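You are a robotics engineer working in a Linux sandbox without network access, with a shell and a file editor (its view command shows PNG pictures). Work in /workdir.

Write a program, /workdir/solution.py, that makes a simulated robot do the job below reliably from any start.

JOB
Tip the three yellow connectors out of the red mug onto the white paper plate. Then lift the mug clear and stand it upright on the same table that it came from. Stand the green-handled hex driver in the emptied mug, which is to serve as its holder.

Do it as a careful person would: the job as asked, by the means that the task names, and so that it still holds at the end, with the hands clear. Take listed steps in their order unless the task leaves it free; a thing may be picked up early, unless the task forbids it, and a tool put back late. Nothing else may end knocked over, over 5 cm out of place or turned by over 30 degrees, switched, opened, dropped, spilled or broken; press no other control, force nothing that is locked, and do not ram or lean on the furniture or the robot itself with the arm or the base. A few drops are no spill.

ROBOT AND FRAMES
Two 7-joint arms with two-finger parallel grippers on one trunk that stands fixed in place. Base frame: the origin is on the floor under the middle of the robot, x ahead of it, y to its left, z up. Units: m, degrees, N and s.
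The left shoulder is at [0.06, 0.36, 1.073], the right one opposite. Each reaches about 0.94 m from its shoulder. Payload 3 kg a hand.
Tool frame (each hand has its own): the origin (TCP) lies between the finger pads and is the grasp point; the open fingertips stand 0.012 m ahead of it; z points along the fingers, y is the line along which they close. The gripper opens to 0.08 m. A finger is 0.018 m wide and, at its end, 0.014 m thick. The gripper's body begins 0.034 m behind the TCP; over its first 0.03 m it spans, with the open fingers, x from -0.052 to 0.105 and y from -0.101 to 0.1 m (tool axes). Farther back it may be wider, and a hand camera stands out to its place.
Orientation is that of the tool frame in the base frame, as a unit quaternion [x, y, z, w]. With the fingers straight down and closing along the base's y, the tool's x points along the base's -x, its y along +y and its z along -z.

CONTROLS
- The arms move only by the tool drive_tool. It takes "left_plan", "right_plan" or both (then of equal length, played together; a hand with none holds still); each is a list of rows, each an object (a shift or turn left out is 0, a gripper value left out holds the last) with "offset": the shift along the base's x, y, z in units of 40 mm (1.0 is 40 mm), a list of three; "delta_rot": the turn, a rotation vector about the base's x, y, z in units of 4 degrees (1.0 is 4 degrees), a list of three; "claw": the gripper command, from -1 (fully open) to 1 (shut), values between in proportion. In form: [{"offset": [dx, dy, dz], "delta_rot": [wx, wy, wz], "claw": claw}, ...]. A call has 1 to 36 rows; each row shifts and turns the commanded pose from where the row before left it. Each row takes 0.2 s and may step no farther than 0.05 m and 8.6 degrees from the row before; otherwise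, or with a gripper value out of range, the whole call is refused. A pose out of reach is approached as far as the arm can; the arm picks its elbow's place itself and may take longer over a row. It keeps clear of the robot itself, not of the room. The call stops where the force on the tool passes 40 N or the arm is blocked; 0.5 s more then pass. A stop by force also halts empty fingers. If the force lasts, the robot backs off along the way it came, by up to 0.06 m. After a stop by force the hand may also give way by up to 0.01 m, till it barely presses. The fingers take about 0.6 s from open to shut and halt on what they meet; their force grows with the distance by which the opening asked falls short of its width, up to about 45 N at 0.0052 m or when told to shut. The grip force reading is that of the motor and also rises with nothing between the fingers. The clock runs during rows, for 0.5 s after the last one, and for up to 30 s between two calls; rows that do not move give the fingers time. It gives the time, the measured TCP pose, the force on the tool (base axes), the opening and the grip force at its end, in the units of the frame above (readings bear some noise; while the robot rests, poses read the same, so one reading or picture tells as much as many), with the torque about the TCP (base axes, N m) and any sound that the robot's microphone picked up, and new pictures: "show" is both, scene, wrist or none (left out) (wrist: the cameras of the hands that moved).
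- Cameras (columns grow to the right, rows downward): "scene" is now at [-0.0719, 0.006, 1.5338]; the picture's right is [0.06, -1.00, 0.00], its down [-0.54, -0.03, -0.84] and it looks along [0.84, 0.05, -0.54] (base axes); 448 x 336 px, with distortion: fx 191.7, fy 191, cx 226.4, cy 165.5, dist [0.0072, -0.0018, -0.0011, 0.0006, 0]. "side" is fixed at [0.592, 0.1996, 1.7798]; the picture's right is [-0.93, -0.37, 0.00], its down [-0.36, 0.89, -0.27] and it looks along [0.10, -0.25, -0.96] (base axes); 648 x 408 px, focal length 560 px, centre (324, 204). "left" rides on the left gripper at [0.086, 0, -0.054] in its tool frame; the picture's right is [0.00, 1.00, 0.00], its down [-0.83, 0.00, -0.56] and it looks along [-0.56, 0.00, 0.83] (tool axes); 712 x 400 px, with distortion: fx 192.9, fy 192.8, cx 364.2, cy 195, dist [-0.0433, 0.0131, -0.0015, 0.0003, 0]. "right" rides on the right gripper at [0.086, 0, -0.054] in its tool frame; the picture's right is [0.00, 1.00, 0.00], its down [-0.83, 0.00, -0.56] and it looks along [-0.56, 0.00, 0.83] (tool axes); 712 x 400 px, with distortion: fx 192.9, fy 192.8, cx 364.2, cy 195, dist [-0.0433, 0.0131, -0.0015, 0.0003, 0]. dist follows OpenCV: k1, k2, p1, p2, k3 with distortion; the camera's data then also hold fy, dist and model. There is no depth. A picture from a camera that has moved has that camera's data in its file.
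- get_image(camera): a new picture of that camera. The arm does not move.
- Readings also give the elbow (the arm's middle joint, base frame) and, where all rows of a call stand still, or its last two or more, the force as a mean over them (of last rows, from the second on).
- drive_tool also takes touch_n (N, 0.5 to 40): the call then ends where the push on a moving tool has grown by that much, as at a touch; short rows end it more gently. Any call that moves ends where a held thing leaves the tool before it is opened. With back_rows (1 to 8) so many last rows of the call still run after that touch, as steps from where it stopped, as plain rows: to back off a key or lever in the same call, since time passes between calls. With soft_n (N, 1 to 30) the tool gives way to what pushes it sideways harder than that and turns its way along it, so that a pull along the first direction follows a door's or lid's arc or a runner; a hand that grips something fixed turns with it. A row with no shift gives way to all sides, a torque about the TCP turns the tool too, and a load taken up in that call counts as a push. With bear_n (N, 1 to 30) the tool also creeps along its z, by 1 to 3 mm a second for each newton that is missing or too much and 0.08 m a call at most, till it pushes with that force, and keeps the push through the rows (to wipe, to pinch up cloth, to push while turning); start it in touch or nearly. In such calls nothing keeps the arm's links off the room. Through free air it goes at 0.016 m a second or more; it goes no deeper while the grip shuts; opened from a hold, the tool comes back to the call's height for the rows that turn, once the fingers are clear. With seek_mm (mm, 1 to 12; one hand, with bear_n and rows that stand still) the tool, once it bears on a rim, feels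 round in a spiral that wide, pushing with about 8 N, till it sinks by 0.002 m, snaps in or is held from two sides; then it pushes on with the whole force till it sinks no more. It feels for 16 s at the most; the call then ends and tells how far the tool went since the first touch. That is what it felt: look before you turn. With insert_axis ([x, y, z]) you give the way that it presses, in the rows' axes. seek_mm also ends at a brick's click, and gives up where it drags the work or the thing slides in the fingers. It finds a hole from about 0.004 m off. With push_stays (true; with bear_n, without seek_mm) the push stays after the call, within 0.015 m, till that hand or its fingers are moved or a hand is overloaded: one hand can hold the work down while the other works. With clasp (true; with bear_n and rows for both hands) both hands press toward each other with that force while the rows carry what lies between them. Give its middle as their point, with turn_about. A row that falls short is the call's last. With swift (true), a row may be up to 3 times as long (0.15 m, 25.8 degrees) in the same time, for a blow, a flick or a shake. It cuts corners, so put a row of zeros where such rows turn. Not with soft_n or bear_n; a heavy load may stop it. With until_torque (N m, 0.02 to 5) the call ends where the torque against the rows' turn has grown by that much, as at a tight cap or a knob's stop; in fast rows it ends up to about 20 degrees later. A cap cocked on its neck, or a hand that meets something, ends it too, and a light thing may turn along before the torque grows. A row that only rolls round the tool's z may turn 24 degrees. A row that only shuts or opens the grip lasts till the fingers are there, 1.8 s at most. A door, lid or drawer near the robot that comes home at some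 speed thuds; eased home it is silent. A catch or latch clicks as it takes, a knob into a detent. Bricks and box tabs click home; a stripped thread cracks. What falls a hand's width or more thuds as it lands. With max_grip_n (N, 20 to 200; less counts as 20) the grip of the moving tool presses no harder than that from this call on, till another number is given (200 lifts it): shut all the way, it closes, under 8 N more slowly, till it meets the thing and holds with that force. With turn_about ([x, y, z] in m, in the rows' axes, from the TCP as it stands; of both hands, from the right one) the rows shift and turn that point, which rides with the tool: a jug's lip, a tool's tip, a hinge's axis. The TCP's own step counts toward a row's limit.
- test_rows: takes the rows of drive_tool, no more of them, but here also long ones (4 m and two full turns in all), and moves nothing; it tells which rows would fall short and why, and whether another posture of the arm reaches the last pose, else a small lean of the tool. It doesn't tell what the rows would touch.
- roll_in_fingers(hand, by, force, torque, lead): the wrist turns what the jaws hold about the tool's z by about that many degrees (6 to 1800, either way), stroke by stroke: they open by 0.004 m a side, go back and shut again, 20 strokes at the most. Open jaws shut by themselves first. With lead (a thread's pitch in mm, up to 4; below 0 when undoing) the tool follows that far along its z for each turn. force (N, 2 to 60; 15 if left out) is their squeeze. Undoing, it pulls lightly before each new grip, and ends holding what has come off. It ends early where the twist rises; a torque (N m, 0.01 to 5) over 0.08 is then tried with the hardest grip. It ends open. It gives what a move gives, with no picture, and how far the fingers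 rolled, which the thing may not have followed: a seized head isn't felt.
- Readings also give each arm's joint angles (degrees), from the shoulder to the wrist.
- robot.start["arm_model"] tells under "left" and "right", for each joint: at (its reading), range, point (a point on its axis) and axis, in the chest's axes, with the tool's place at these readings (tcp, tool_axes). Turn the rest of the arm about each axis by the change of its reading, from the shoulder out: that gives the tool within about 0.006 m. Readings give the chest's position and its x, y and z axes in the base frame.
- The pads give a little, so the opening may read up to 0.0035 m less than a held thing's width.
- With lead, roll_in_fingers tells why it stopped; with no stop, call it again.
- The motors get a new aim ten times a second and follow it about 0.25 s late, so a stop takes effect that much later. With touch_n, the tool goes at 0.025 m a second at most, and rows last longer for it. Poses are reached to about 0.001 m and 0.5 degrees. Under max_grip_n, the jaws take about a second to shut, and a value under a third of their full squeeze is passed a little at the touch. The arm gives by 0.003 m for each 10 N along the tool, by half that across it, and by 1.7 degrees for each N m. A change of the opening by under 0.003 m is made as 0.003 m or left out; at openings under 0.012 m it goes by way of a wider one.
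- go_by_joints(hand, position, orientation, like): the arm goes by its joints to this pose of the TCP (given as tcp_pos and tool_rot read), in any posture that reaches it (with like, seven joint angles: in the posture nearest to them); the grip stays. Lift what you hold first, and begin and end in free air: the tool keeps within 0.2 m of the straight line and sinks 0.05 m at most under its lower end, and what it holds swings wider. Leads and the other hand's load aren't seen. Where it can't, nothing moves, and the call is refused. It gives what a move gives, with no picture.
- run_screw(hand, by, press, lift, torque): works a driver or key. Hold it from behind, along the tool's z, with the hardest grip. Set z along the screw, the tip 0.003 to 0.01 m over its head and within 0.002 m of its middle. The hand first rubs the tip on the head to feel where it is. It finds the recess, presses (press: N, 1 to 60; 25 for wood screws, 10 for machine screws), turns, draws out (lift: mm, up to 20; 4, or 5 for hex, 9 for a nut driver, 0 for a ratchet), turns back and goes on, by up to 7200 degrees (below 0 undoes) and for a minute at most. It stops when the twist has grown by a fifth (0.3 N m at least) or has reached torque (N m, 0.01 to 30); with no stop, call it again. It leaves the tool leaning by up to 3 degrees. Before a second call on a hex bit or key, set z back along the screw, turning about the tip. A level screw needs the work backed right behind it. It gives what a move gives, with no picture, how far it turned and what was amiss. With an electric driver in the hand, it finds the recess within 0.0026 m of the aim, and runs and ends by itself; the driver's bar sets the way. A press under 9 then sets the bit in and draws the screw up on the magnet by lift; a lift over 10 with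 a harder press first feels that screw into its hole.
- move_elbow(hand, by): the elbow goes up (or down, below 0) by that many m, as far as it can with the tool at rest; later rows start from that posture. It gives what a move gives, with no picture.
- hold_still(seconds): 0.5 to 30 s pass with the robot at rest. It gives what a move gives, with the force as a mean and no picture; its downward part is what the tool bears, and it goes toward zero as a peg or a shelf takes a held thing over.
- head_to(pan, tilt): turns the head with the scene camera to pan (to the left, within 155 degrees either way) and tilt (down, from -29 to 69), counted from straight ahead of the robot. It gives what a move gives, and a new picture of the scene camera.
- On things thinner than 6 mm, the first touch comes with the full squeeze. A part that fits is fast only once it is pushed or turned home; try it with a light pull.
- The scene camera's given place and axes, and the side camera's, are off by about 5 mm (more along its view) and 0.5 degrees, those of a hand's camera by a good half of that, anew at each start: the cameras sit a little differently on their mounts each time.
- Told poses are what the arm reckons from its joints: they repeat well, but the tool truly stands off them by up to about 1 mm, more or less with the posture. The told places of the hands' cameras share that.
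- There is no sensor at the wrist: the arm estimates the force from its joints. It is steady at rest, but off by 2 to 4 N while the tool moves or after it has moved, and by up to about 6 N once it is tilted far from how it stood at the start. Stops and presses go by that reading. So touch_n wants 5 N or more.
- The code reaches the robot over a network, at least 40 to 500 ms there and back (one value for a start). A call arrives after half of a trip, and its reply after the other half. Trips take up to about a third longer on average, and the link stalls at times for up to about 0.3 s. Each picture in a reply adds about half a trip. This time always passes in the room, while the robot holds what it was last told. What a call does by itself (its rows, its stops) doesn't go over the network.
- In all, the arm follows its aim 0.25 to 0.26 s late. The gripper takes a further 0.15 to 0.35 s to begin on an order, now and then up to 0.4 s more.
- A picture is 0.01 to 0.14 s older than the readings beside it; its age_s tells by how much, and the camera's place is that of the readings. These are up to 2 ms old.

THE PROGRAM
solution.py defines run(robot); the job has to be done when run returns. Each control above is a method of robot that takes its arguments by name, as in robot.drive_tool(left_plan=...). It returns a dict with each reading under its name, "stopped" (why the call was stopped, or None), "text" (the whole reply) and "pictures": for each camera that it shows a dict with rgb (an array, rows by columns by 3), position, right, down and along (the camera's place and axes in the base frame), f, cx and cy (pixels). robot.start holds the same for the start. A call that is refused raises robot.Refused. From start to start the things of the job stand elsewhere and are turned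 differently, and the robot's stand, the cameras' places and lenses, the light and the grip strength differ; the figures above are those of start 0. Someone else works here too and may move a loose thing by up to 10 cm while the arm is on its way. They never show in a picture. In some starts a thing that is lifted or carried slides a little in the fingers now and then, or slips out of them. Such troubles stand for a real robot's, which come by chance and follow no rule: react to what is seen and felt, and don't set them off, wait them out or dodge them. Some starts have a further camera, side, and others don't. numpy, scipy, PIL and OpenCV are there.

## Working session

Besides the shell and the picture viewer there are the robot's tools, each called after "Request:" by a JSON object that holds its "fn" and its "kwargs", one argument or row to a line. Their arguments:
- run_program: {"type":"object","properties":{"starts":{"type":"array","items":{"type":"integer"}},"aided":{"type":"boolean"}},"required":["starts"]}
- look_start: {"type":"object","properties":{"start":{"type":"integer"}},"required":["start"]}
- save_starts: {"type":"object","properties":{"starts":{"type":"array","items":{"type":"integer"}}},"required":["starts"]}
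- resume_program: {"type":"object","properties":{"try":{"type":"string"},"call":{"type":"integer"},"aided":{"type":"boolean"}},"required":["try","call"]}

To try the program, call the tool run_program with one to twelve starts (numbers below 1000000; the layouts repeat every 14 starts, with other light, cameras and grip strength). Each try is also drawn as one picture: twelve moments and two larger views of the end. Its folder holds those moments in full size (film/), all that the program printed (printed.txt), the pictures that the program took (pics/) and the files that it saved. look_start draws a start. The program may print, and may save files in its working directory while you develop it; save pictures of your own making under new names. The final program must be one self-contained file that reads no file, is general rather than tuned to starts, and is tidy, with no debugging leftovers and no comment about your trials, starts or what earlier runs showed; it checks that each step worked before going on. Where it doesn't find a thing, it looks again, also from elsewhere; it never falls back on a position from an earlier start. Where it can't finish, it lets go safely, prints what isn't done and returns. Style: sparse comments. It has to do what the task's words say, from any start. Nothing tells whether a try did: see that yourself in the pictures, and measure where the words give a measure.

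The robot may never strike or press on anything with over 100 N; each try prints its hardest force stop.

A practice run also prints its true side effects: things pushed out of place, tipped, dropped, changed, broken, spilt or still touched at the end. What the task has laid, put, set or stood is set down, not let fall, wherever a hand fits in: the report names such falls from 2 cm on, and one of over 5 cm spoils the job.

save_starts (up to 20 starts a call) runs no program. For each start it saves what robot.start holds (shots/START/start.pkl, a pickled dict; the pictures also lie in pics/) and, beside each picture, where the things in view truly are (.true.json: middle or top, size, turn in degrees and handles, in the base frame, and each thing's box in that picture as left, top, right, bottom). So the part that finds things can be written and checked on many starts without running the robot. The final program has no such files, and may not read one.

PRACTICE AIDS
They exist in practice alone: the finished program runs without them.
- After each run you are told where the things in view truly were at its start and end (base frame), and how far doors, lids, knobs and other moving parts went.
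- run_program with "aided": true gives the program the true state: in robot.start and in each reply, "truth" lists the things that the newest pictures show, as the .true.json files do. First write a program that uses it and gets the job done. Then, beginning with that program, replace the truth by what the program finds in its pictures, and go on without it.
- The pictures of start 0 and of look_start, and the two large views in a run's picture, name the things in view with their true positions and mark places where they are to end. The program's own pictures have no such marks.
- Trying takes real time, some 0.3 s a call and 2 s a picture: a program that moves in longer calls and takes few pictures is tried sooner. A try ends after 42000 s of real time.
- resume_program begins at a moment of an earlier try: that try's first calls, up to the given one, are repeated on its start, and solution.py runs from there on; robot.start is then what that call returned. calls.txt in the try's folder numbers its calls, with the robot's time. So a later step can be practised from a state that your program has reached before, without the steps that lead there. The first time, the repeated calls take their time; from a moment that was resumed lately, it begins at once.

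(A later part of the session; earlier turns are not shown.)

View /workdir/view/a.png

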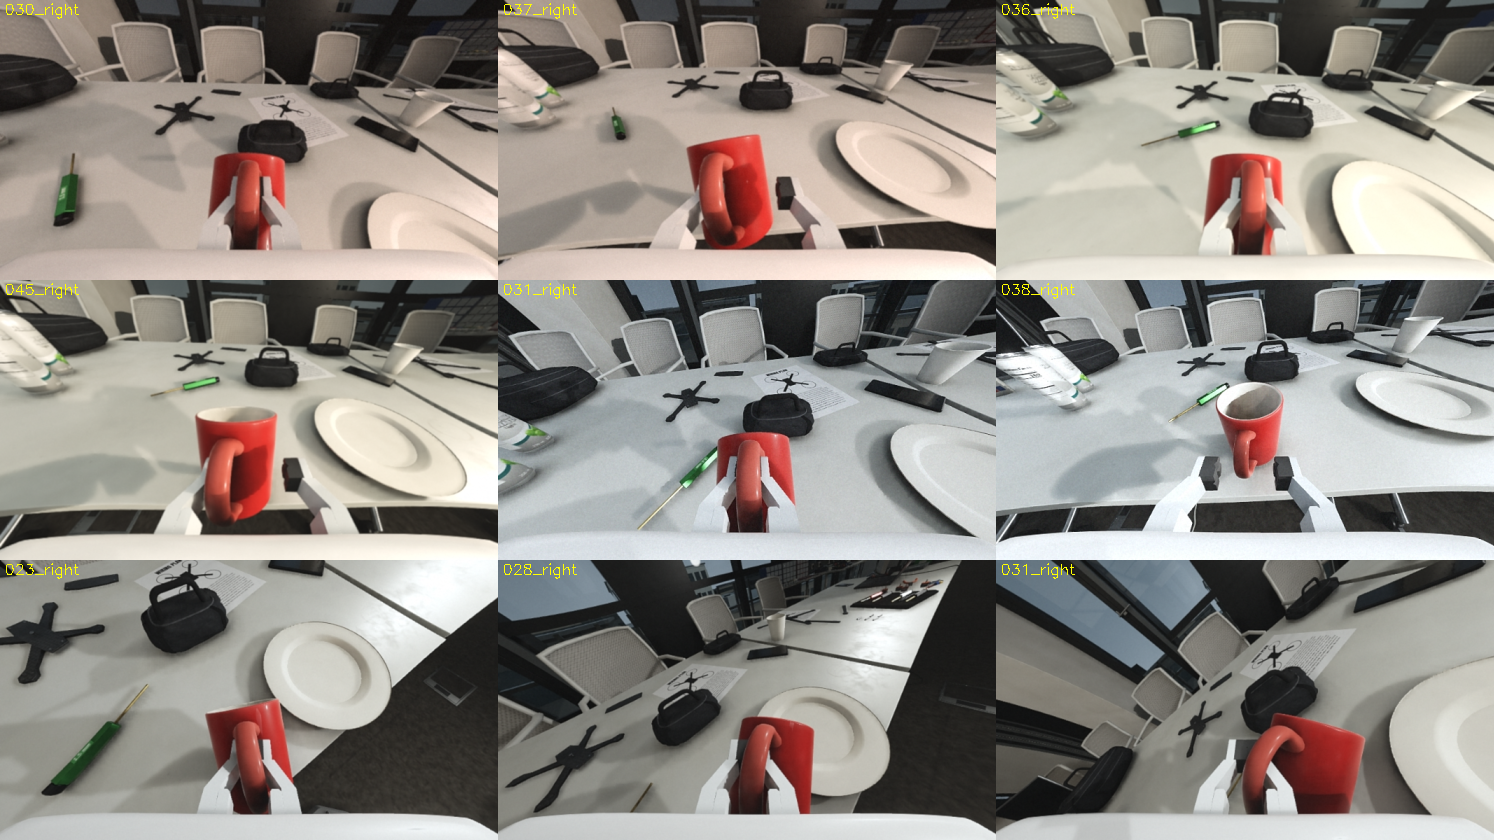

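View /workdir/runs/033_start9/film.png

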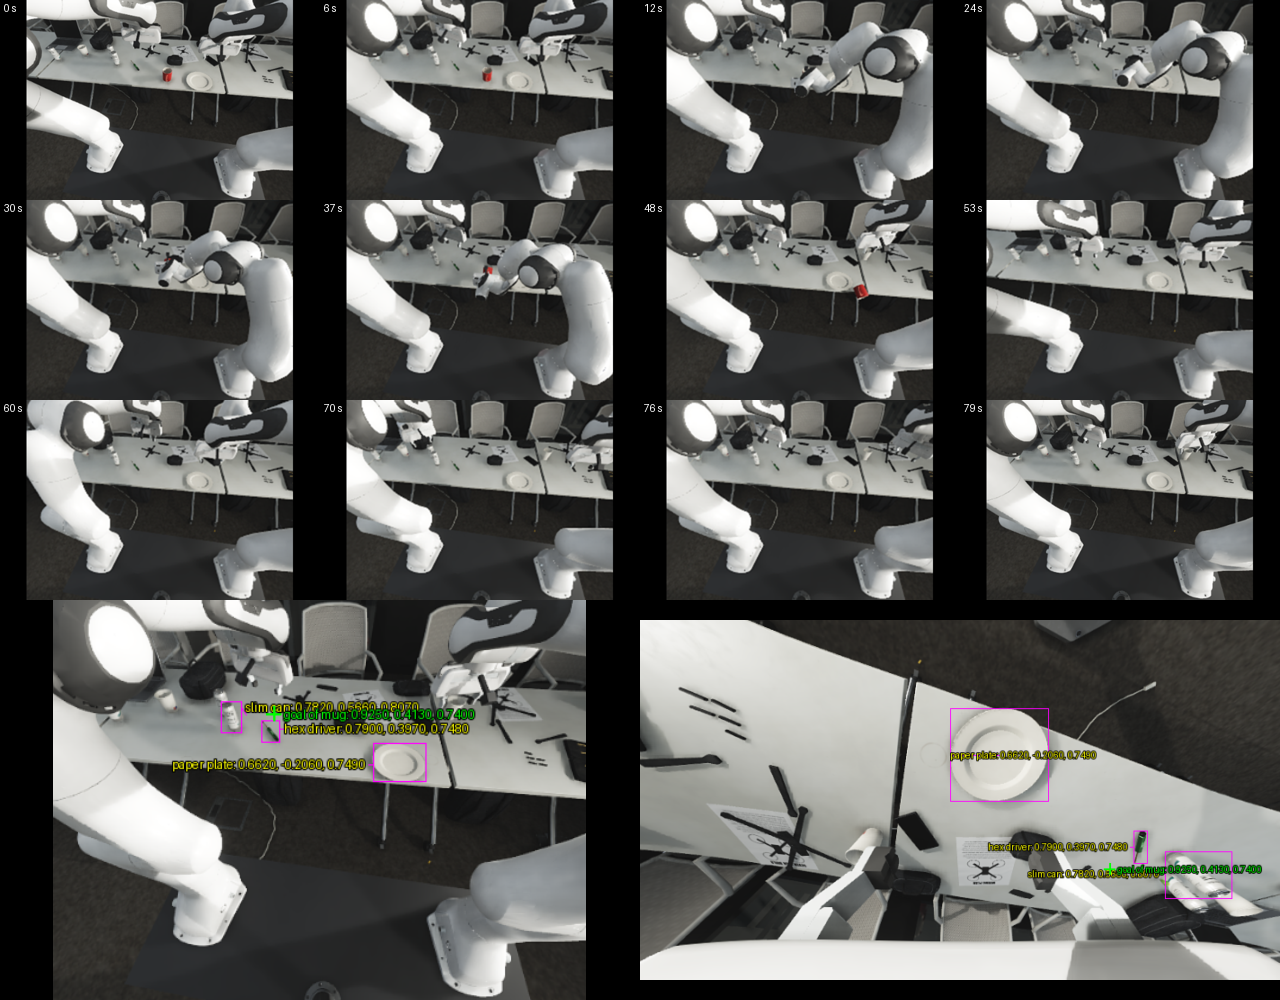

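```bash
cd /workdir; ls; wc -l src/*.py dev/*.py; cat build.sh; cat src/f_job.py
```

```text
build.sh
dev
pics
runs
shots
solution.py
src
start0
view
   103 src/a_geometry.py
    98 src/b_view.py
   317 src/c_find.py
   153 src/d_arm.py
    86 src/e_poses.py
   538 src/f_job.py
    44 dev/base.py
    22 dev/cam.py
    19 dev/data.py
    21 dev/drop.py
    20 dev/e1.py
    34 dev/e2.py
    30 dev/e3.py
    85 dev/e4.py
    10 dev/f1.py
    42 dev/f2.py
    24 dev/grips.py
    32 dev/grips2.py
    27 dev/hook.py
    22 dev/k1.py
    39 dev/kin.py
     8 dev/m1.py
     5 dev/m2.py
    15 dev/mont.py
     7 dev/odd.py
     8 dev/pic_at.py
    81 dev/probe.py
    11 dev/sheet.py
    15 dev/stat.py
    13 dev/stat2.py
     6 dev/sub.py
    21 dev/t1.py
    27 dev/t10.py
    19 dev/t11.py
    12 dev/t12.py
    15 dev/t2.py
    18 dev/t3.py
    16 dev/t4.py
    23 dev/t5.py
    12 dev/t6.py
    15 dev/t7.py
    19 dev/t8.py
    15 dev/t9.py
    15 dev/t_reach.py
    16 dev/t_reach2.py
     6 dev/t_rim.py
    21 dev/t_stand.py
    15 dev/t_swing.py
    11 dev/t_swing2.py
    12 dev/t_swing3.py
    28 dev/t_swing4.py
    10 dev/truth.py
  2281 total
#!/bin/bash
cd /workdir; cat src/*.py > solution.py; for x in "$@"; do cat dev/$x.py >> solution.py; done; python3 -m py_compile solution.py && wc -l solution.py; rm -rf __pycache__


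class Job:
    def __init__(self, robot):
        self.robot = robot
        self.arms = [Arm(robot, "left"), Arm(robot, "right")]
        self.table = self.mug = self.home = self.plate = self.driver = self.clutter = None
        self.way_back, self.plated, self.failed_grips = [], [], []
        self.lifted, self.tipped, self.facing = False, False, None

    def arms_by_side(self, left_first):
        return self.arms if left_first else self.arms[::-1]

    def other(self, arm):
        return self.arms[arm is self.arms[0]]

    def travel(self, arm, goal):
        level = self.table + TALLEST if self.table else arm.pose.p[2] - FINGERTIP
        if np.linalg.norm(goal.p - arm.pose.p) > 0.01 or np.linalg.norm(turn_between(goal, arm.pose)) > 3:
            arm.move(arm.route(goal, level))

    def park(self, arm, x=0.62, y=0.3, yaw=-20):
        height = self.table + 0.33 if self.table else arm.pose.p[2]
        self.travel(arm, Pose((x, arm.side * y, height), turn(Z, arm.side * yaw) @ DOWN))

    def park_both(self, *place):
        inner, outer = sorted(self.arms, key=lambda arm: arm.side * arm.pose.p[1])
        try:
            self.park(inner, *place)
        finally:
            self.park(outer, *place)

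    def let_go(self, arm, opening=AJAR):
        arm.load = arm.held = None
        arm.grip(opening)
        arm.move([arm.pose.backed(STANDOFF)], step=0.012)

    # Looking

    def look(self):
        return [arm.look() for arm in self.arms]

    def look_at(self, arm, target, yaw, slope, distance):
        pose = watching(target, yaw, slope, distance)
        inward = unit((arm.chain.points[0] - pose.p) * [1, 1, 0])
        nearer = (pose + shift * inward for shift in np.arange(0, 0.3, 0.02))
        self.travel(arm, next((near for near in nearer if arm.chain.reaches([near], 12)), pose))
        return arm.look()

    def search(self, name, finder, views):
        """Look from one pair of places after another till the finder gives something."""
        found = finder(views)
        for place in ((0.5, 0.3, 0), (0.5, 0.18, 0), (0.7, 0.22, -10), (0.5, 0.45, 0), (0.6, 0.5, 45)):
            if found is not None:
                return found
            self.park_both(*place)
            found = finder(self.look())
        if found is None:
            raise Setback(f"the {name} is not to be seen")
        return found

    def spot_mug(self, views):
        if self.mug is not None:
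            mug, overlap = refit_mug(views, self.mug)
            if overlap > 0.78 and mug.tilt() < 1:
                return mug
        red = locate_red(views)
        if red is None:
            return None
        foot = np.append(red[:2], self.table or red[2] - 0.04)
        mug, overlap = search_mug(views, foot, free_height=self.table is None)
        if overlap < 0.78 and self.lifted:
            fallen, better = search_fallen_mug(views, foot)
            if better > overlap + 0.03:
                mug, overlap = fallen, better
        return mug if overlap > 0.65 else None

    def spot_plate(self, views):
        for near, within in ((self.plate, 0.15), (self.home, 0.55)):
            if near is not None:
                plate, score = find_plate(views, self.table, near, within)
                if score > 0.42:
                    return plate
        return None

    def spot_driver(self, views):
        found = [(np.linalg.norm(driver.p - view.eye), driver) for view in views
                 for driver in [find_driver(view, self.table)] if driver is not None]
        return min(found, key=lambda pair: pair[0])[1] if found else None

    def survey(self):
        views = self.look()
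        self.mug = self.search("mug", self.spot_mug, views)
        if not self.lifted:
            self.table, self.home = self.mug.p[2], self.mug.p
        for arm in self.arms:
            arm.floor = self.table
        self.tipped |= self.mug.tilt() > 1
        self.plate = self.search("plate", self.spot_plate, views)
        self.driver = self.spot_driver(views) or self.driver
        self.clutter = Clutter(views, self.table, solid_mug(self.mug))
        return views

    def clear_round_mug(self, poses):
        """Whether the hand keeps off other things; close to the mug, its outline would pass for one."""
        points = np.vstack([pose.place(HAND) for pose in poses])
        return self.clutter.room(points[flat_distance(points, (self.mug @ MUG_MIDDLE).p) > 0.14]) > 0.008

    # The mug

    def can_take_mug(self, arm, grip, way):
        reach = [(self.mug @ grip).backed(STANDOFF), self.mug @ grip]
        poses = reach + [mug @ grip for mug in way]
        if not (arm.chain.reaches(poses, 8) and self.clear_round_mug(reach)):
            return False
        self.park(self.other(arm))
        return arm.can_follow(arm.route(reach[0], self.table + TALLEST) + poses[1:])

    def plan_pour(self):
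        if abs(azimuth(self.mug.R[:, 0])) > 60:
            return None
        arms = self.arms_by_side(self.plate[1] > self.mug.p[1])
        for arm, aim, slope, yaw, upright in itertools.product(
                arms, (0 * X, -0.04 * X), (33, 42, 25), (90, 105, 75), (0.5, 0.25, 0)):
            grip, yaw = handle_grip(slope), arm.side * yaw
            way = carrying(self.mug, self.plate + aim, yaw, upright) + [pouring(self.plate + aim, yaw, 130)]
            if self.can_take_mug(arm, grip, way):
                return arm, grip, aim, yaw, upright
        return None

    def plan_move(self):
        """An arm, a grip and a way for standing the mug on a free spot, best with its handle toward the robot."""
        spot, upright = self.free_spot() + CARRY_HEIGHT * Z, righting(self.mug, self.table)[-1]
        grips = [grip for grip in rim_grips() if (self.mug @ grip).lowest(HAND) > self.table + 0.012]
        for facing in sorted(range(-150, 181, 30), key=abs):
            way = righting(self.mug, self.table, wrap(facing - azimuth(upright.R[:, 0])))
            for grip, arm in itertools.product(grips, self.arms_by_side(self.mug.p[1] > 0)):
                if self.can_take_mug(arm, grip, way + [Pose(spot, way[-1].R)]):
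                    return arm, grip, way
        raise Setback("no arm can get at the mug")

    def sight_mug(self, arm, grip, tolerance):
        view = arm.look()
        mug, overlap = refit_mug([view], self.mug, free_height=True)
        if overlap < 0.5 or np.linalg.norm(mug.place(grip.p) - self.mug.place(grip.p)) > tolerance:
            raise Setback("the mug is not where it was")
        self.mug = mug
        return view

    def take_mug(self, arm, grip, views):
        arm.grip(AJAR)
        self.travel(arm, (self.mug @ grip).backed(STANDOFF))
        view = self.sight_mug(arm, grip, 0.03)
        self.clutter = Clutter(views + [view], self.table, solid_mug(self.mug))
        arm.move([(self.mug @ grip).backed(STANDOFF)], step=0.02)
        for gap in (0.05, 0.03, 0, 0):
            if arm.move([(self.mug @ grip).backed(gap)], step=0.01, touch=8):
                raise Setback("the fingers met something on their way to the mug")
            self.sight_mug(arm, grip, 0.01)
        if not self.lifted:
            self.table = self.plate[2] = self.mug.p[2]
        self.lifted, self.facing, self.way_back = True, np.eye(3), righting(self.mug, self.table)
        arm.grip(0)
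        if not SHUT < arm.opening < 0.018:
            raise Setback("the fingers missed the mug")
        arm.hold(MUG_POINTS, arm.pose.inverse() @ self.mug)
        arm.carry(self.way_back[:1], step=0.008)
        if not self.check_hold(arm):
            self.lower_loads()
            raise Setback("the mug has slid in the fingers")

    def check_hold(self, arm):
        """Measure how the mug sits in the fingers, and tell whether they still have it about where they took it."""
        held, overlap = fit_held_mug(arm.look(), arm.held)
        if overlap < 0.55:
            return False
        arm.held = held
        return np.linalg.norm(held.inverse().p - arm.pinch) < 0.012

    def check_hook(self, arm):
        """A mug that has left the pinch may still hang by its handle on the shut fingers."""
        held, overlap = fit_held_mug(arm.look(), Pose(HANDLE_LOOP, handle_grip(33).R).inverse())
        if overlap > 0.6 and np.linalg.norm(held.inverse().p - HANDLE_LOOP) < 0.024:
            arm.hold(MUG_POINTS, held)
            if (arm.pose @ held).p[2] < self.table + 0.008:
                self.set_mug_down(arm)

    def check_plate(self, view, mug):
        view.open[view.outline(mug.place(MUG_BODY * [1.08, 1.08, 1.02]))] = 0
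        plate = self.spot_plate([view])
        if plate is None or flat_distance(plate, self.plate) > 0.04:
            raise Setback("the plate is not where it was")
        self.plate = plate

    def pour(self, arm, aim, yaw, upright):
        for first, last in ((0, 4), (4, 7), (7, 9)):
            if first < 5:
                self.check_plate(arm.view, arm.pose @ arm.held)
            way = carrying(self.mug, self.plate + aim, yaw, upright)
            self.way_back = way[round(8 * upright):][::-1]
            arm.carry(way[first:last], step=0.02, swing=5)
            if not self.check_hold(arm):
                raise Setback("the mug has slid in the fingers")
        self.tipped = True
        for tilt, swing in ((102, 1.5), (111, 0.9), (120, 0.9), (128, 0.9), (115, 4), (136, 4)):
            arm.carry([pouring(self.plate + aim, yaw, tilt)], step=0.005, swing=swing)
            self.check_hold(arm)
            mug = arm.pose @ arm.held
            swung_back = mug.tilt() < tilt - 18
            if (tilt > 115 or swung_back) and not yellow_in_mug(arm.view, mug):
                return
            if swung_back:
                break
        raise Setback("a connector stays in the mug")

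    def free_spot(self):
        """Bare table near the mug's first place, clear of the plate, and with room to pick up the driver."""
        def cost(spot):
            crowding = 0 if self.driver is None else max(0.17 - flat_distance(spot, self.driver.p), 0)
            lacking = max(PLATE_R + MUG_R + 0.025 - flat_distance(spot, self.plate),
                          MUG_R + 0.01 - self.clutter.margin(spot), 0.075 - self.clutter.inside(spot), 0)
            return flat_distance(spot, self.home) + 1.5 * crowding + 20 * lacking

        return min(level_grid(np.append(self.home[:2], self.table), 0.12, 0.01).reshape(-1, 3), key=cost)

    def put_mug(self, arm):
        """Lift the held mug clear, bring it back upright and stand it on a free spot."""
        mug = arm.pose @ arm.held
        if mug.tilt() > 20:
            arm.carry([mug + 0.015 * Z], step=0.008)
            reached = int(np.argmin([np.linalg.norm(pose.p - mug.p) for pose in self.way_back]))
            for first in range(reached, len(self.way_back), 2):
                self.check_hold(arm)
                arm.carry([pose + 0.015 * Z for pose in self.way_back[first:first + 2]], step=0.02, swing=5)
        self.check_hold(arm)
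        self.driver = self.spot_driver([arm.view]) or self.driver
        goal = Pose(self.free_spot(), self.facing)
        arm.carry([goal + (CARRY_HEIGHT + 0.005) * Z], step=0.02, swing=5)
        self.check_hold(arm)
        arm.carry([goal + 0.012 * Z], step=0.008, swing=3)
        self.set_mug_down(arm)

    def set_mug_down(self, arm):
        """Lower the mug till the table bears it, with hooked fingers free in the handle's loop, and let go."""
        mug, grasp = arm.pose @ arm.held, arm.held.inverse().p
        way = settling(mug, self.table)
        if mug.tilt() > 8:
            arm.shift([pose.place(grasp) for pose in way], step=0.004, touch=15)
        if arm.width <= SHUT:
            arm.shift([way[-1].place(HANDLE_LOOP)], step=0.003, touch=8)
        elif not arm.shift([way[-1].place(grasp) - 0.015 * Z], step=0.002, touch=5):
            raise Setback("the mug has not met the table")
        self.mug = way[-1]
        self.let_go(arm)

    def mug_is_empty(self):
        arm = self.arms_by_side(self.mug.p[1] > 0)[0]
        view = self.look_at(arm, self.mug.p, 45 * arm.side, 88, 0.26)
        self.park(arm)
        return not yellow_in_mug(view, self.mug)

    def empty_mug(self):
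        for _ in range(5):
            views = self.survey()
            settled = self.mug.tilt() < 1 and flat_distance(self.mug.p, self.plate) > PLATE_R + MUG_R - 0.008
            if settled and self.tipped and self.mug_is_empty():
                return
            plan = settled and self.plan_pour()
            if plan:
                arm, grip, *manner = plan
                self.take_mug(arm, grip, views)
                self.pour(arm, *manner)
            elif settled and abs(azimuth(self.mug.R[:, 0])) < 15 and flat_distance(self.mug.p, self.free_spot()) < 0.02:
                raise Setback("no arm can tip the mug over the plate")
            else:
                arm, grip, way = self.plan_move()
                self.take_mug(arm, grip, views)
                self.way_back, self.facing = way, way[-1].R
            self.put_mug(arm)
            self.clear_hands()
        raise Setback("the mug does not come empty")

    # The connectors

    def check_connectors(self):
        """Count them on the plate, and bring back any that has come to lie beside it."""
        arm, views = self.arms_by_side(self.plate[1] > self.mug.p[1])[0], []
        for yaw, distance in ((0, 0.25), (-50, 0.3), (50, 0.3), (0, 0.35), (-50, 0.3), (50, 0.3), (0, 0.25)):
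            views = views[-2:] + [self.look_at(arm, self.plate, yaw, 72, distance)]
            self.plate = self.search("plate", self.spot_plate, views[-1:])
            patches = find_connectors(views[-1], self.plate)
            self.plated = [place for place, count in patches if flat_distance(place, self.plate) < PLATE_R
                           for _ in range(count)]
            if len(self.plated) >= CONNECTORS:
                return
            strays = [place for place, _ in patches if flat_distance(place, self.plate) >= PLATE_R]
            if strays and len(views) > 1:
                self.take_connector(arm, min(strays, key=lambda place: flat_distance(place, self.plate)), views)
                self.lay_connector(arm)
                views = []
        raise Setback("not all connectors show on the plate")

    def take_connector(self, arm, place, views):
        rim = self.plate + circle(PLATE_R, PLATE_H, 120)
        clutter = Clutter(views, self.table, place[None], np.vstack([solid_mug(self.mug), rim]))
        grips = [Pose(np.append(place[:2], self.table + FINGERTIP), turn(Z, yaw) @ turn(Y, lean) @ DOWN)
                 for lean in (0, 20, -20) for yaw in range(-180, 180, 15)]
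        goal = max((grip for grip in grips if arm.chain.reaches([grip, grip + 0.15 * Z], 10)),
                   key=lambda grip: min(clutter.room(grip.place(HAND)), 0.025) - grip.R[2, 2] / 20, default=None)
        if goal is None or clutter.room(goal.place(HAND)) < 0.004:
            raise Setback("the hand cannot get at a stray connector")
        arm.grip(AJAR)
        self.travel(arm, goal + 0.06 * Z)
        seen = [place for place, _ in find_connectors(arm.look(), np.append(goal.p[:2], self.table))
                if flat_distance(place, goal.p) < 0.015]
        if not seen:
            raise Setback("the stray connector is not where it was")
        goal.p[:2] = seen[0][:2]
        if arm.move([goal + 0.06 * Z, goal + 0.01 * Z], step=0.01, touch=8):
            raise Setback("the hand met something above the connector")
        arm.move([goal + -0.005 * Z], step=0.002, touch=5)
        arm.grip(0)
        if not 0.005 < arm.opening < 0.025:
            arm.grip(AJAR)
            raise Setback("the fingers missed the connector")
        arm.hold(CONNECTOR_POINTS, arm.pose.inverse() @ Pose(np.append(goal.p[:2], self.table)))
        arm.move([arm.pose + 0.03 * Z], step=0.01)

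    def lay_connector(self, arm):
        spots = np.vstack([self.plate, self.plate + circle(WELL_R - 0.025, 0, 12)])
        spot = max(spots, key=lambda spot: min((flat_distance(spot, place) for place in self.plated), default=0))
        goal = Pose(spot + 0.004 * Z) @ arm.held.inverse()
        self.travel(arm, goal + 0.025 * Z)
        arm.move([goal + -0.005 * Z], step=0.003, touch=5)
        self.let_go(arm, arm.opening + 0.008)

    # The driver

    def plan_insertion(self, arm, grip):
        """The heading in which the hand can put the driver into the mug with this grip, if there is one."""
        held, mug = pinched(grip.inverse()), cKDTree(solid_mug(self.mug))
        for yaw in -arm.side * np.array([90, 75, 105, 60, 120]):
            poses = [driver @ held.inverse() for driver in inserting(self.mug, yaw)]
            points = np.vstack([pose.place(HOUSING) for pose in poses])
            if (points[:, 2].min() > self.table + 0.025 and mug.query(points, distance_upper_bound=0.02)[0].min() > 0.012
                    and self.clear_round_mug(poses) and arm.chain.reaches(poses[::2], 10)):
                return yaw
        return None

    def grip_room(self, arm, driver, grip):
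        """The room round the hand at this grip, or 0 where the arm cannot take it."""
        pose = driver @ grip
        room = self.clutter.room(pose.place(HAND))
        return room if room > 0.004 and arm.chain.reaches([pose, pose + HOVER * Z], 5) else 0.0

    def plan_driver(self, arm):
        """A grip, and the heading for the insertion, or None where the driver has to be laid elsewhere first."""
        def cost(option):
            plainness, grip = option
            cramped = max(0.035 - self.clutter.room((self.driver @ grip).place(HAND)), 0)
            failed = sum(np.linalg.norm(turn_between(grip, other)) < 15 for other in self.failed_grips)
            return plainness + 150 * cramped + 2 * failed

        grips = [grip for _, grip in sorted(driver_grips(), key=cost) if self.grip_room(arm, self.driver, grip)]
        direct = ((grip, self.plan_insertion(arm, grip)) for grip in grips[:60] if grip.p[0] < 0)
        for grip, yaw in itertools.chain((plan for plan in direct if plan[1] is not None), ((grip, None) for grip in grips)):
            if arm.can_follow(arm.route(self.driver @ grip + HOVER * Z, self.table + TALLEST) + [self.driver @ grip]):
                return grip, yaw
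        raise Setback("the hand cannot get at the driver")

    def take_driver(self, arm, grip):
        arm.grip(AJAR)
        self.travel(arm, self.driver @ grip + HOVER * Z)
        expected, driver = self.driver, find_driver(arm.look(), self.table)
        if driver is None or flat_distance(driver.place(DRIVER_POINTS), expected.place(DRIVER_POINTS)).max() > 0.03:
            raise Setback("the driver is not where it was")
        self.driver, goal = driver, driver @ grip
        arm.move([goal + HOVER * Z])
        for height in (0.065, 0.03, 0.012):
            if arm.move([goal + height * Z], step=0.02, touch=8):
                self.failed_grips.append(grip)
                raise Setback("the hand met something above the driver")
            if not driver_lies_at(arm.look(), driver):
                raise Setback("the driver is not where it was")
        arm.move([goal + -0.005 * Z], step=0.002, touch=5)
        for _ in range(3):
            arm.grip(0)
            if arm.opening < 2 * GRIP_R + 0.001:
                break
            arm.grip(arm.opening + 0.006)
        if not 0.013 < arm.opening < 2 * GRIP_R + 0.001:
            self.failed_grips.append(grip)
            arm.grip(AJAR)
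            raise Setback("the fingers missed the driver")
        arm.hold(DRIVER_POINTS, pinched(arm.pose.inverse() @ self.driver))
        inward = self.off_the_edge(arm)
        arm.move([arm.pose + 0.004 * Z, arm.pose + 0.01 * Z + inward, arm.pose + 0.03 * Z + inward], step=0.01)

    def off_the_edge(self, arm):
        """The shift that brings the driver's grip well over the table as it is lifted."""
        def cost(shift):
            cramped = self.clutter.room((arm.pose + shift).place(HAND)) < 0.015 and shift.any()
            return cramped + np.linalg.norm(shift) + 3 * max(0.08 - self.clutter.inside(self.driver.p + shift), 0)

        return min(level_grid(np.zeros(3), 0.08, 0.02).reshape(-1, 3).round(3), key=cost)

    def lay_driver(self, arm):
        """Lay the held driver down where the plainest grip will be easy."""
        plain, grip = min(driver_grips(), key=lambda option: option[0])[1], arm.held.inverse()
        places = [(np.linalg.norm(shift) + abs(yaw) / 1000, Pose(self.driver.p + shift, turn(Z, yaw) @ self.driver.R))
                  for shift in level_grid(np.zeros(3), 0.15, 0.03).reshape(-1, 3) for yaw in range(-90, 91, 30)]
        goal = next((place for _, place in sorted(places, key=lambda pair: pair[0])
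                     if self.clutter.margin(place.place(DRIVER_POINTS)) > 0.04 and self.grip_room(arm, place, grip) > 0.015
                     and self.grip_room(arm, place, plain) > 0.035 and arm.chain.reaches([place @ plain], 20)), self.driver)
        self.travel(arm, goal @ grip + 0.06 * Z)
        arm.move([goal @ grip + -0.005 * Z], step=0.004, touch=5)
        self.driver = goal
        self.let_go(arm)

    def watch_driver(self, arm):
        view = self.other(arm).look()
        held = measure_held_driver(view, arm.pose, arm.held)
        if held is None:
            raise Setback("the driver does not show in the fingers")
        arm.held = held
        return view

    def insert_driver(self, arm, yaw):
        self.travel(arm, inserting(self.mug, yaw)[0] @ arm.held.inverse())
        for _ in range(5):
            mug = self.spot_mug([self.watch_driver(arm)])
            if mug is None or mug.tilt() > 1:
                raise Setback("the mug is not where it was")
            self.mug, way = mug, inserting(mug, yaw)
            tip = (arm.pose @ arm.held).place(TIP * X)
            if np.linalg.norm(tip - way[1].place(TIP * X)) < 0.008:
                break
            arm.carry(way[:2] if flat_distance(tip, mug.p) > 0.02 else way[1:2], step=0.015, swing=4)
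        else:
            raise Setback("the driver's tip does not stay over the mug")
        if arm.carry(way[2:3], step=0.01, swing=4, touch=8):
            raise Setback("the driver met something on its way in")
        self.watch_driver(arm)
        if not arm.carry(way[3:4], step=0.01, swing=4, touch=8):
            arm.carry([way[4] + -0.008 * Z], step=0.002, touch=5)
        if (arm.pose @ arm.held).place(TIP * X)[2] > self.table + MUG_FLOOR + 0.02:
            raise Setback("the driver has not reached the mug's floor")
        self.let_go(arm)

    def stand_driver(self):
        views = self.look()
        self.mug = self.search("mug", self.spot_mug, views)
        if self.mug.tilt() > 1:
            self.empty_mug()
        elif driver_stands_in(views, self.mug):
            return
        self.driver = self.search("driver", self.spot_driver, views)
        arm, helper = self.arms_by_side(self.driver.p[1] > self.mug.p[1] - 0.05)
        self.park(helper)
        for _ in range(3):
            arm.grip(OPEN)
            bearing = azimuth(self.driver.p - arm.chain.points[0])
            close = [self.look_at(arm, self.driver.p, bearing + yaw * arm.side, 62, 0.3) for yaw in (40, -40)]
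            self.driver = self.search("driver", self.spot_driver, close)
            self.clutter = Clutter(views + close, self.table, self.driver.place(DRIVER_POINTS), solid_mug(self.mug))
            grip, yaw = self.plan_driver(arm)
            if yaw is not None:
                break
            self.take_driver(arm, grip)
            self.lay_driver(arm)
        else:
            raise Setback("the driver does not come to lie within an easy grip")
        self.travel(helper, watching(self.mug.p + 0.17 * Z, yaw + 110 * arm.side, 25, 0.34))
        self.take_driver(arm, grip)
        self.insert_driver(arm, yaw)
        arm.move([arm.raised(arm.pose, self.table + 0.2)])
        arm.grip(OPEN)
        views = [self.look_at(arm, self.mug.p + MUG_H * Z, -60 * arm.side, 55, 0.3), helper.look()]
        self.mug = self.search("mug", self.spot_mug, views)
        if self.mug.tilt() > 1 or not driver_stands_in(views, self.mug):
            raise Setback("the driver does not stand in the mug")

    # Running

    def clear_hands(self):
        for arm in self.arms:
            if arm.load is None and arm.opening <= SHUT:
                self.check_hook(arm)
            if arm.load is MUG_POINTS:
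                self.put_mug(arm)
            elif arm.load is DRIVER_POINTS:
                self.lay_driver(arm)
            elif arm.load is CONNECTOR_POINTS:
                self.lay_connector(arm)
            elif self.table and arm.pose.lowest(HAND) < self.table + MUG_H:
                if arm.opening > SHUT:
                    arm.grip(max(arm.opening, AJAR))
                arm.move([arm.pose.backed(0.06)], step=0.012)
        self.park_both()
        for arm in self.arms:
            if arm.opening < OPEN - 0.002:
                arm.grip(OPEN)

    def lower_loads(self):
        """Set down what the hands hold just where it is."""
        for arm in self.arms:
            if arm.load is not None:
                lowest = (arm.pose @ arm.held).lowest(arm.load)
                way_down = min(lowest + 0.05, arm.pose.lowest(HOUSING) - 0.002) - self.table
                arm.move([arm.pose + -way_down * Z], step=0.004, touch=5)
                self.let_go(arm)

    def recover(self):
        if not self.attempt(self.clear_hands, 2):
            self.attempt(self.lower_loads, 2)
            self.attempt(self.clear_hands, 2)

    def attempt(self, step, tries, remedy=None):
        for _ in range(tries):
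            try:
                step()
                return True
            except (Setback, self.robot.Refused) as why:
                print(f"Setback: {why}")
            if remedy:
                remedy()
        return False


def run(robot):
    job = Job(robot)
    if not job.attempt(job.empty_mug, 8, job.recover):
        print("Not done: emptying the mug and standing it down, and standing the driver in it.")
        return
    if not job.attempt(job.check_connectors, 4, job.recover):
        print("Not done: getting all three connectors onto the plate.")
    if not job.attempt(job.stand_driver, 10, job.recover):
        print("Not done: standing the driver in the mug.")
```

```bash
cd /workdir; cat src/d_arm.py src/e_poses.py
```

```text
class Setback(Exception):
    """A step has not worked, so things have to be looked at anew."""


class Chain:
    """An arm's joints, for telling beforehand how easily it takes a pose."""

    def __init__(self, start, hand):
        model = start["arm_model"][hand]
        chest = Pose(start["chest position"], np.array(start["chest axes"]).T)
        self.zero, self.limits = np.array(model["at"]), np.array(model["range"])
        self.points, self.axes = chest.place(model["point"]), np.array(model["axis"]) @ chest.R.T
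        self.tool = chest @ Pose(model["tcp"], np.array(model["tool_axes"]).T)

    def forward(self, angles):
        link, points, axes = Pose(np.zeros(3)), [], []
        turns = Rotation.from_rotvec(self.axes * (angles - self.zero)[:, None], degrees=True).as_matrix()
        for point, axis, rotation in zip(self.points, self.axes, turns):
            points.append(link.place(point))
            axes.append(link.R @ axis)
            link = link @ Pose(point - rotation @ point, rotation)
        return link @ self.tool, np.array(points), np.array(axes)

    def solve(self, pose):
        """Joint angles with the elbow up, and the degrees to spare before a limit (below 0: out of reach)."""
        angles, spare = self.converge(pose, self.zero * [1, 1, 0, 1, 1, 1, 1])
        if angles[5] < 0:
            flipped = np.append(angles[:4], [angles[4] + 180, -angles[5], angles[6]])
            return max((angles, spare), self.converge(pose, flipped), key=lambda solution: solution[1])
        return angles, spare

    def converge(self, pose, angles):
        free = [0, 1, 3, 4, 5]
        for _ in range(20):
            tool, points, axes = self.forward(angles)
            error = np.append(pose.p - tool.p, 0.3 * (pose.R[:, 2] - tool.R[:, 2]))
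            if np.linalg.norm(error) < 0.001:
                break
            slopes = np.hstack([np.cross(axes, tool.p - points), 0.3 * np.cross(axes, tool.R[:, 2])])[free]
            step = np.degrees(np.linalg.solve(slopes @ slopes.T + 2e-4 * np.eye(5), slopes @ error))
            angles[free] += step * min(1, 25 / np.abs(step).max())
            angles[3] = max(angles[3], STRAIGHT_ELBOW)
        roll = azimuth(tool.R.T @ pose.R[:, 0]) * np.sign(axes[6] @ tool.R[:, 2])
        angles[4], angles[6] = wrap(angles[4]), wrap(angles[6] + roll, self.limits[6].mean())
        spare = min((angles - self.limits[:, 0]).min(), (self.limits[:, 1] - angles).min(), angles[3] - STRAIGHT_ELBOW)
        return angles, spare if np.linalg.norm(error) < 0.001 else -1.0

    def reaches(self, poses, spare):
        return all(self.solve(pose)[1] > spare for pose in poses)


def subdivide(start, poses, step, swing):
    path = []
    for last, pose in zip([start] + poses, poses):
        rotation = turn_between(last, pose)
        count = int(max(np.linalg.norm(pose.p - last.p) / step, np.linalg.norm(rotation) / swing) + 0.999) or 1
        path += [Pose(last.p + share * (pose.p - last.p), turn(rotation, share) @ last.R)
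                 for share in np.arange(1, count + 1) / count]
    return path


def bearing_mug(mug, held):
    """The tool pose for a held mug's pose; where the wrist would dip too low, for that of its lowest edge alone."""
    tool = mug @ held.inverse()
    if tool.tilt() < 98:
        tool = Pose(tool.p, turn(unit(np.cross(Z, tool.R[:, 2])), 98 - tool.tilt()) @ tool.R)
    edge = MUG_BODY[(tool @ held).place(MUG_BODY)[:, 2].argmin()]
    return tool + (mug.place(edge) - (tool @ held).place(edge))


class Arm:
    def __init__(self, robot, hand):
        self.robot, self.hand = robot, hand
        self.side = 1 if hand == "left" else -1
        self.chain = Chain(robot.start, hand)
        self.load = self.held = self.pinch = self.width = self.view = None
        self.floor, self.wary = 0.0, False
        self.read(robot.start)
        self.mount = mount_error(View(robot.start["pictures"][hand], self.pose, self.opening))

    def read(self, reply):
        self.pose = Pose(reply[f"{self.hand}_tcp_pos"], Rotation.from_quat(reply[f"{self.hand}_tool_rot"]).as_matrix())
        self.opening = reply[f"{self.hand}_gripper_width"]
        self.angles = np.array(reply[f"{self.hand}_joint angles"])

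    def look(self):
        picture = self.robot.get_image(camera=self.hand)["pictures"][self.hand]
        self.view = View(picture, self.pose, self.opening, self.mount)
        return self.view

    def plan(self, path, **more):
        return {f"{self.hand}_plan": [
            {"offset": ((pose.p - last.p) / 0.04).tolist(), "delta_rot": (turn_between(last, pose) / 4).tolist(), **more}
            for last, pose in zip([self.pose] + path, path)]}

    def can_follow(self, poses):
        try:
            return "would fall short" not in self.robot.test_rows(**self.plan(poses))["text"]
        except self.robot.Refused:
            return False

    def move(self, poses, step=0.04, swing=8.0, touch=None):
        """Go through the poses; with touch (N), stop at a touch and tell whether there was one."""
        if min(pose.lowest(HOUSING) for pose in poses) < min(self.floor, self.pose.lowest(HOUSING) - 0.001):
            raise Setback(f"the {self.hand} hand would meet the table")
        options = {"touch_n": touch or 20} if touch or self.wary else {}
        while poses:
            path = subdivide(self.pose, poses, step, min(swing, 3) if self.wary else swing)
            path, poses = path[:36], path[36:]
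            reply = self.robot.drive_tool(**self.plan(path), **options)
            self.read(reply)
            stop = reply["stopped"] or ""
            if self.load is not None and (self.opening < (self.width - SHUT) / 3 or "left the tool" in stop):
                self.load = self.held = None
                raise Setback("it slipped out of the fingers")
            if stop and touch:
                return True
            if stop or np.linalg.norm(self.pose.p - path[-1].p) > 0.008:
                self.wary = True
                raise Setback(f"the {self.hand} arm fell short: {stop}")
        return False

    def carry(self, poses, **options):
        """As move, for poses of the held thing."""
        return self.move([bearing_mug(pose, self.held) if self.load is MUG_POINTS else pose @ self.held.inverse()
                          for pose in poses], **options)

    def shift(self, places, **options):
        """As move, for places of the TCP, without turning."""
        return self.move([Pose(place, self.pose.R) for place in places], **options)

    def grip(self, opening):
        claw = 1 - 2 * opening / OPEN
        self.read(self.robot.drive_tool(**{f"{self.hand}_plan": [{"claw": claw}]}))

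    def hold(self, load, held):
        self.load, self.held, self.pinch, self.width = load, held, held.inverse().p, self.opening

    def raised(self, pose, level):
        """The pose, lifted if need be till the hand and its load are above a level."""
        points = HAND if self.load is None else np.vstack([HAND, self.held.place(self.load)])
        return pose + max(level - pose.lowest(points), 0) * Z

    def route(self, goal, level):
        """Up to a level, across while the wrist turns the way that its joints allow, and down."""
        first, last = self.raised(self.pose, level), self.raised(goal, level)
        change = self.chain.solve(last)[0] - self.angles
        count = int(np.abs(change).max() / 35) + 1
        between = [Pose(first.p + share * (last.p - first.p), self.chain.forward(self.angles + share * change)[0].R)
                   for share in np.arange(1, count) / count]
        return [first] + [self.raised(pose, level) for pose in between] + [last, goal]


def watching(target, yaw, slope, distance):
    """The tool pose whose camera sees the target along yaw, slope degrees below level, clear of the fingers."""
    rotation = turn(Z, yaw) @ turn(Y, min(slope - 66, 0)) @ DOWN
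    return Pose(target - distance * turn(Z, yaw) @ turn(Y, slope) @ X - rotation @ CAMERA, rotation)


def handle_grip(slope):
    """The tool in the mug's frame, pinching the top of the handle with the camera above."""
    return Pose(HANDLE_TOP, turn(Y, slope - 90) @ DOWN @ turn(Z, 180))


def rim_grips():
    """Tool poses in the mug's frame with a finger on either side of its wall, the plainest first."""
    return [Pose((MUG_R - 0.002) * heading(angle) + (MUG_H - 0.011) * Z,
                 turn(Z, angle) @ turn(X, slant) @ turn(Z, flip) @ DOWN)
            for slant, angle, flip in itertools.product(
                (0, 22, -22, 35, -35, 48, -48), sorted(range(-130, 131, 10), key=abs), (90, -90))]


def above(mug, table):
    return mug + (table + CARRY_HEIGHT - mug.lowest(MUG_POINTS)) * Z


def righting(mug, table, swing=0.0):
    """The mug's way, just clear of the table, till it is upright and has swung round by so many degrees."""
    axis, middle = unit(np.cross(mug.R[:, 2], Z) + 1e-9 * X), (mug @ MUG_MIDDLE).p
    rotations = [turn(Z, min(2 * share, 1) * swing) @ turn(axis, share * mug.tilt()) @ mug.R
                 for share in np.linspace(0, 1, 9)]
    return [above(Pose(middle, rotation) @ MUG_MIDDLE.inverse(), table) for rotation in rotations]


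def settling(mug, table):
    """A leaning mug's way down onto the edge of its foot, and about that edge till it stands."""
    axis = unit(np.cross(mug.R[:, 2], Z) + 1e-9 * X)
    edge = min(mug.place(circle(MUG_R - 0.003)), key=lambda point: point[2])
    return [Pose(np.append(edge[:2], table), turn(axis, share * mug.tilt())) @ (mug + -edge)
            for share in np.linspace(0, 1, 5)]


def pouring(plate, yaw, tilt):
    """The mug with its lip low over the plate's well, short of the middle by about the connectors' run."""
    rotation = turn(Z, yaw) @ turn(Y, tilt)
    return Pose(plate - 0.045 * heading(yaw) + CARRY_HEIGHT * Z - rotation @ [MUG_R, 0, MUG_H], rotation)


def carrying(mug, plate, yaw, upright):
    """The mug's way from its place to the brink of pouring: low, and upright for that share of it."""
    start, end = (mug @ MUG_MIDDLE).p, (pouring(plate, yaw, BRINK) @ MUG_MIDDLE).p
    way = []
    for share in np.linspace(0, 1, 9):
        tilt = BRINK * max(share - upright, 0) / (1 - upright)
        rotation = turn(Z, yaw + (1 - share) * wrap(azimuth(mug.R[:, 0]) - yaw)) @ turn(Y, tilt)
        middle = Pose(start + min(share / 0.8, 1) * (end - start), rotation)
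        way.append(above(middle @ MUG_MIDDLE.inverse(), plate[2]))
    return way


def driver_grips():
    """Tool poses in the lying driver's frame, each with a cost that grows as it departs from the plain one."""
    grips = []
    for flip, lean, along, roll, skew in itertools.product(
            (0, 180), (0, 10, -10, -18, -26, 20, 32), (-0.012, -0.026, 0.01, 0.03), (0, -7, 7), (0, -10, 10, -20, 20)):
        rotation = turn(Z, skew) @ turn(X, roll) @ turn(Y, -lean) @ turn(Z, flip) @ DOWN
        lift = -GRIP_R - (FINGERS @ rotation[2]).min()
        grip = Pose(along * X + lift * rotation[:, 2] / rotation[2, 2], rotation)
        if grip.lowest(HOUSING) > 0.004:
            cost = flip / 90 + abs(lean) / 20 + abs(along + 0.012) / 0.015 + abs(roll) / 4 + abs(skew) / 10
            grips.append((cost, grip))
    return grips


def inserting(mug, yaw):
    """The driver's way into the mug, tip first, leaning ever more toward yaw as it will when let go."""
    way = []
    for back, height, lean in ((0, MUG_H + 0.05, 12), (0, MUG_H + 0.015, 12), (0.012, 0.05, 17),
                               (0.023, MUG_FLOOR + 0.012, 26), (0.023, MUG_FLOOR, 26)):
        rotation = turn(Z, yaw + 180) @ turn(Y, 90 - lean)
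        way.append(Pose(mug.p - back * heading(yaw) + height * Z - TIP * rotation[:, 0], rotation))
    return way


def solid_mug(mug):
    rings = [circle(MUG_R, height, 32) for height in np.linspace(0, MUG_H, 12)]
    return mug.place(np.vstack(rings + [MUG_POINTS, np.zeros(3)]))
```

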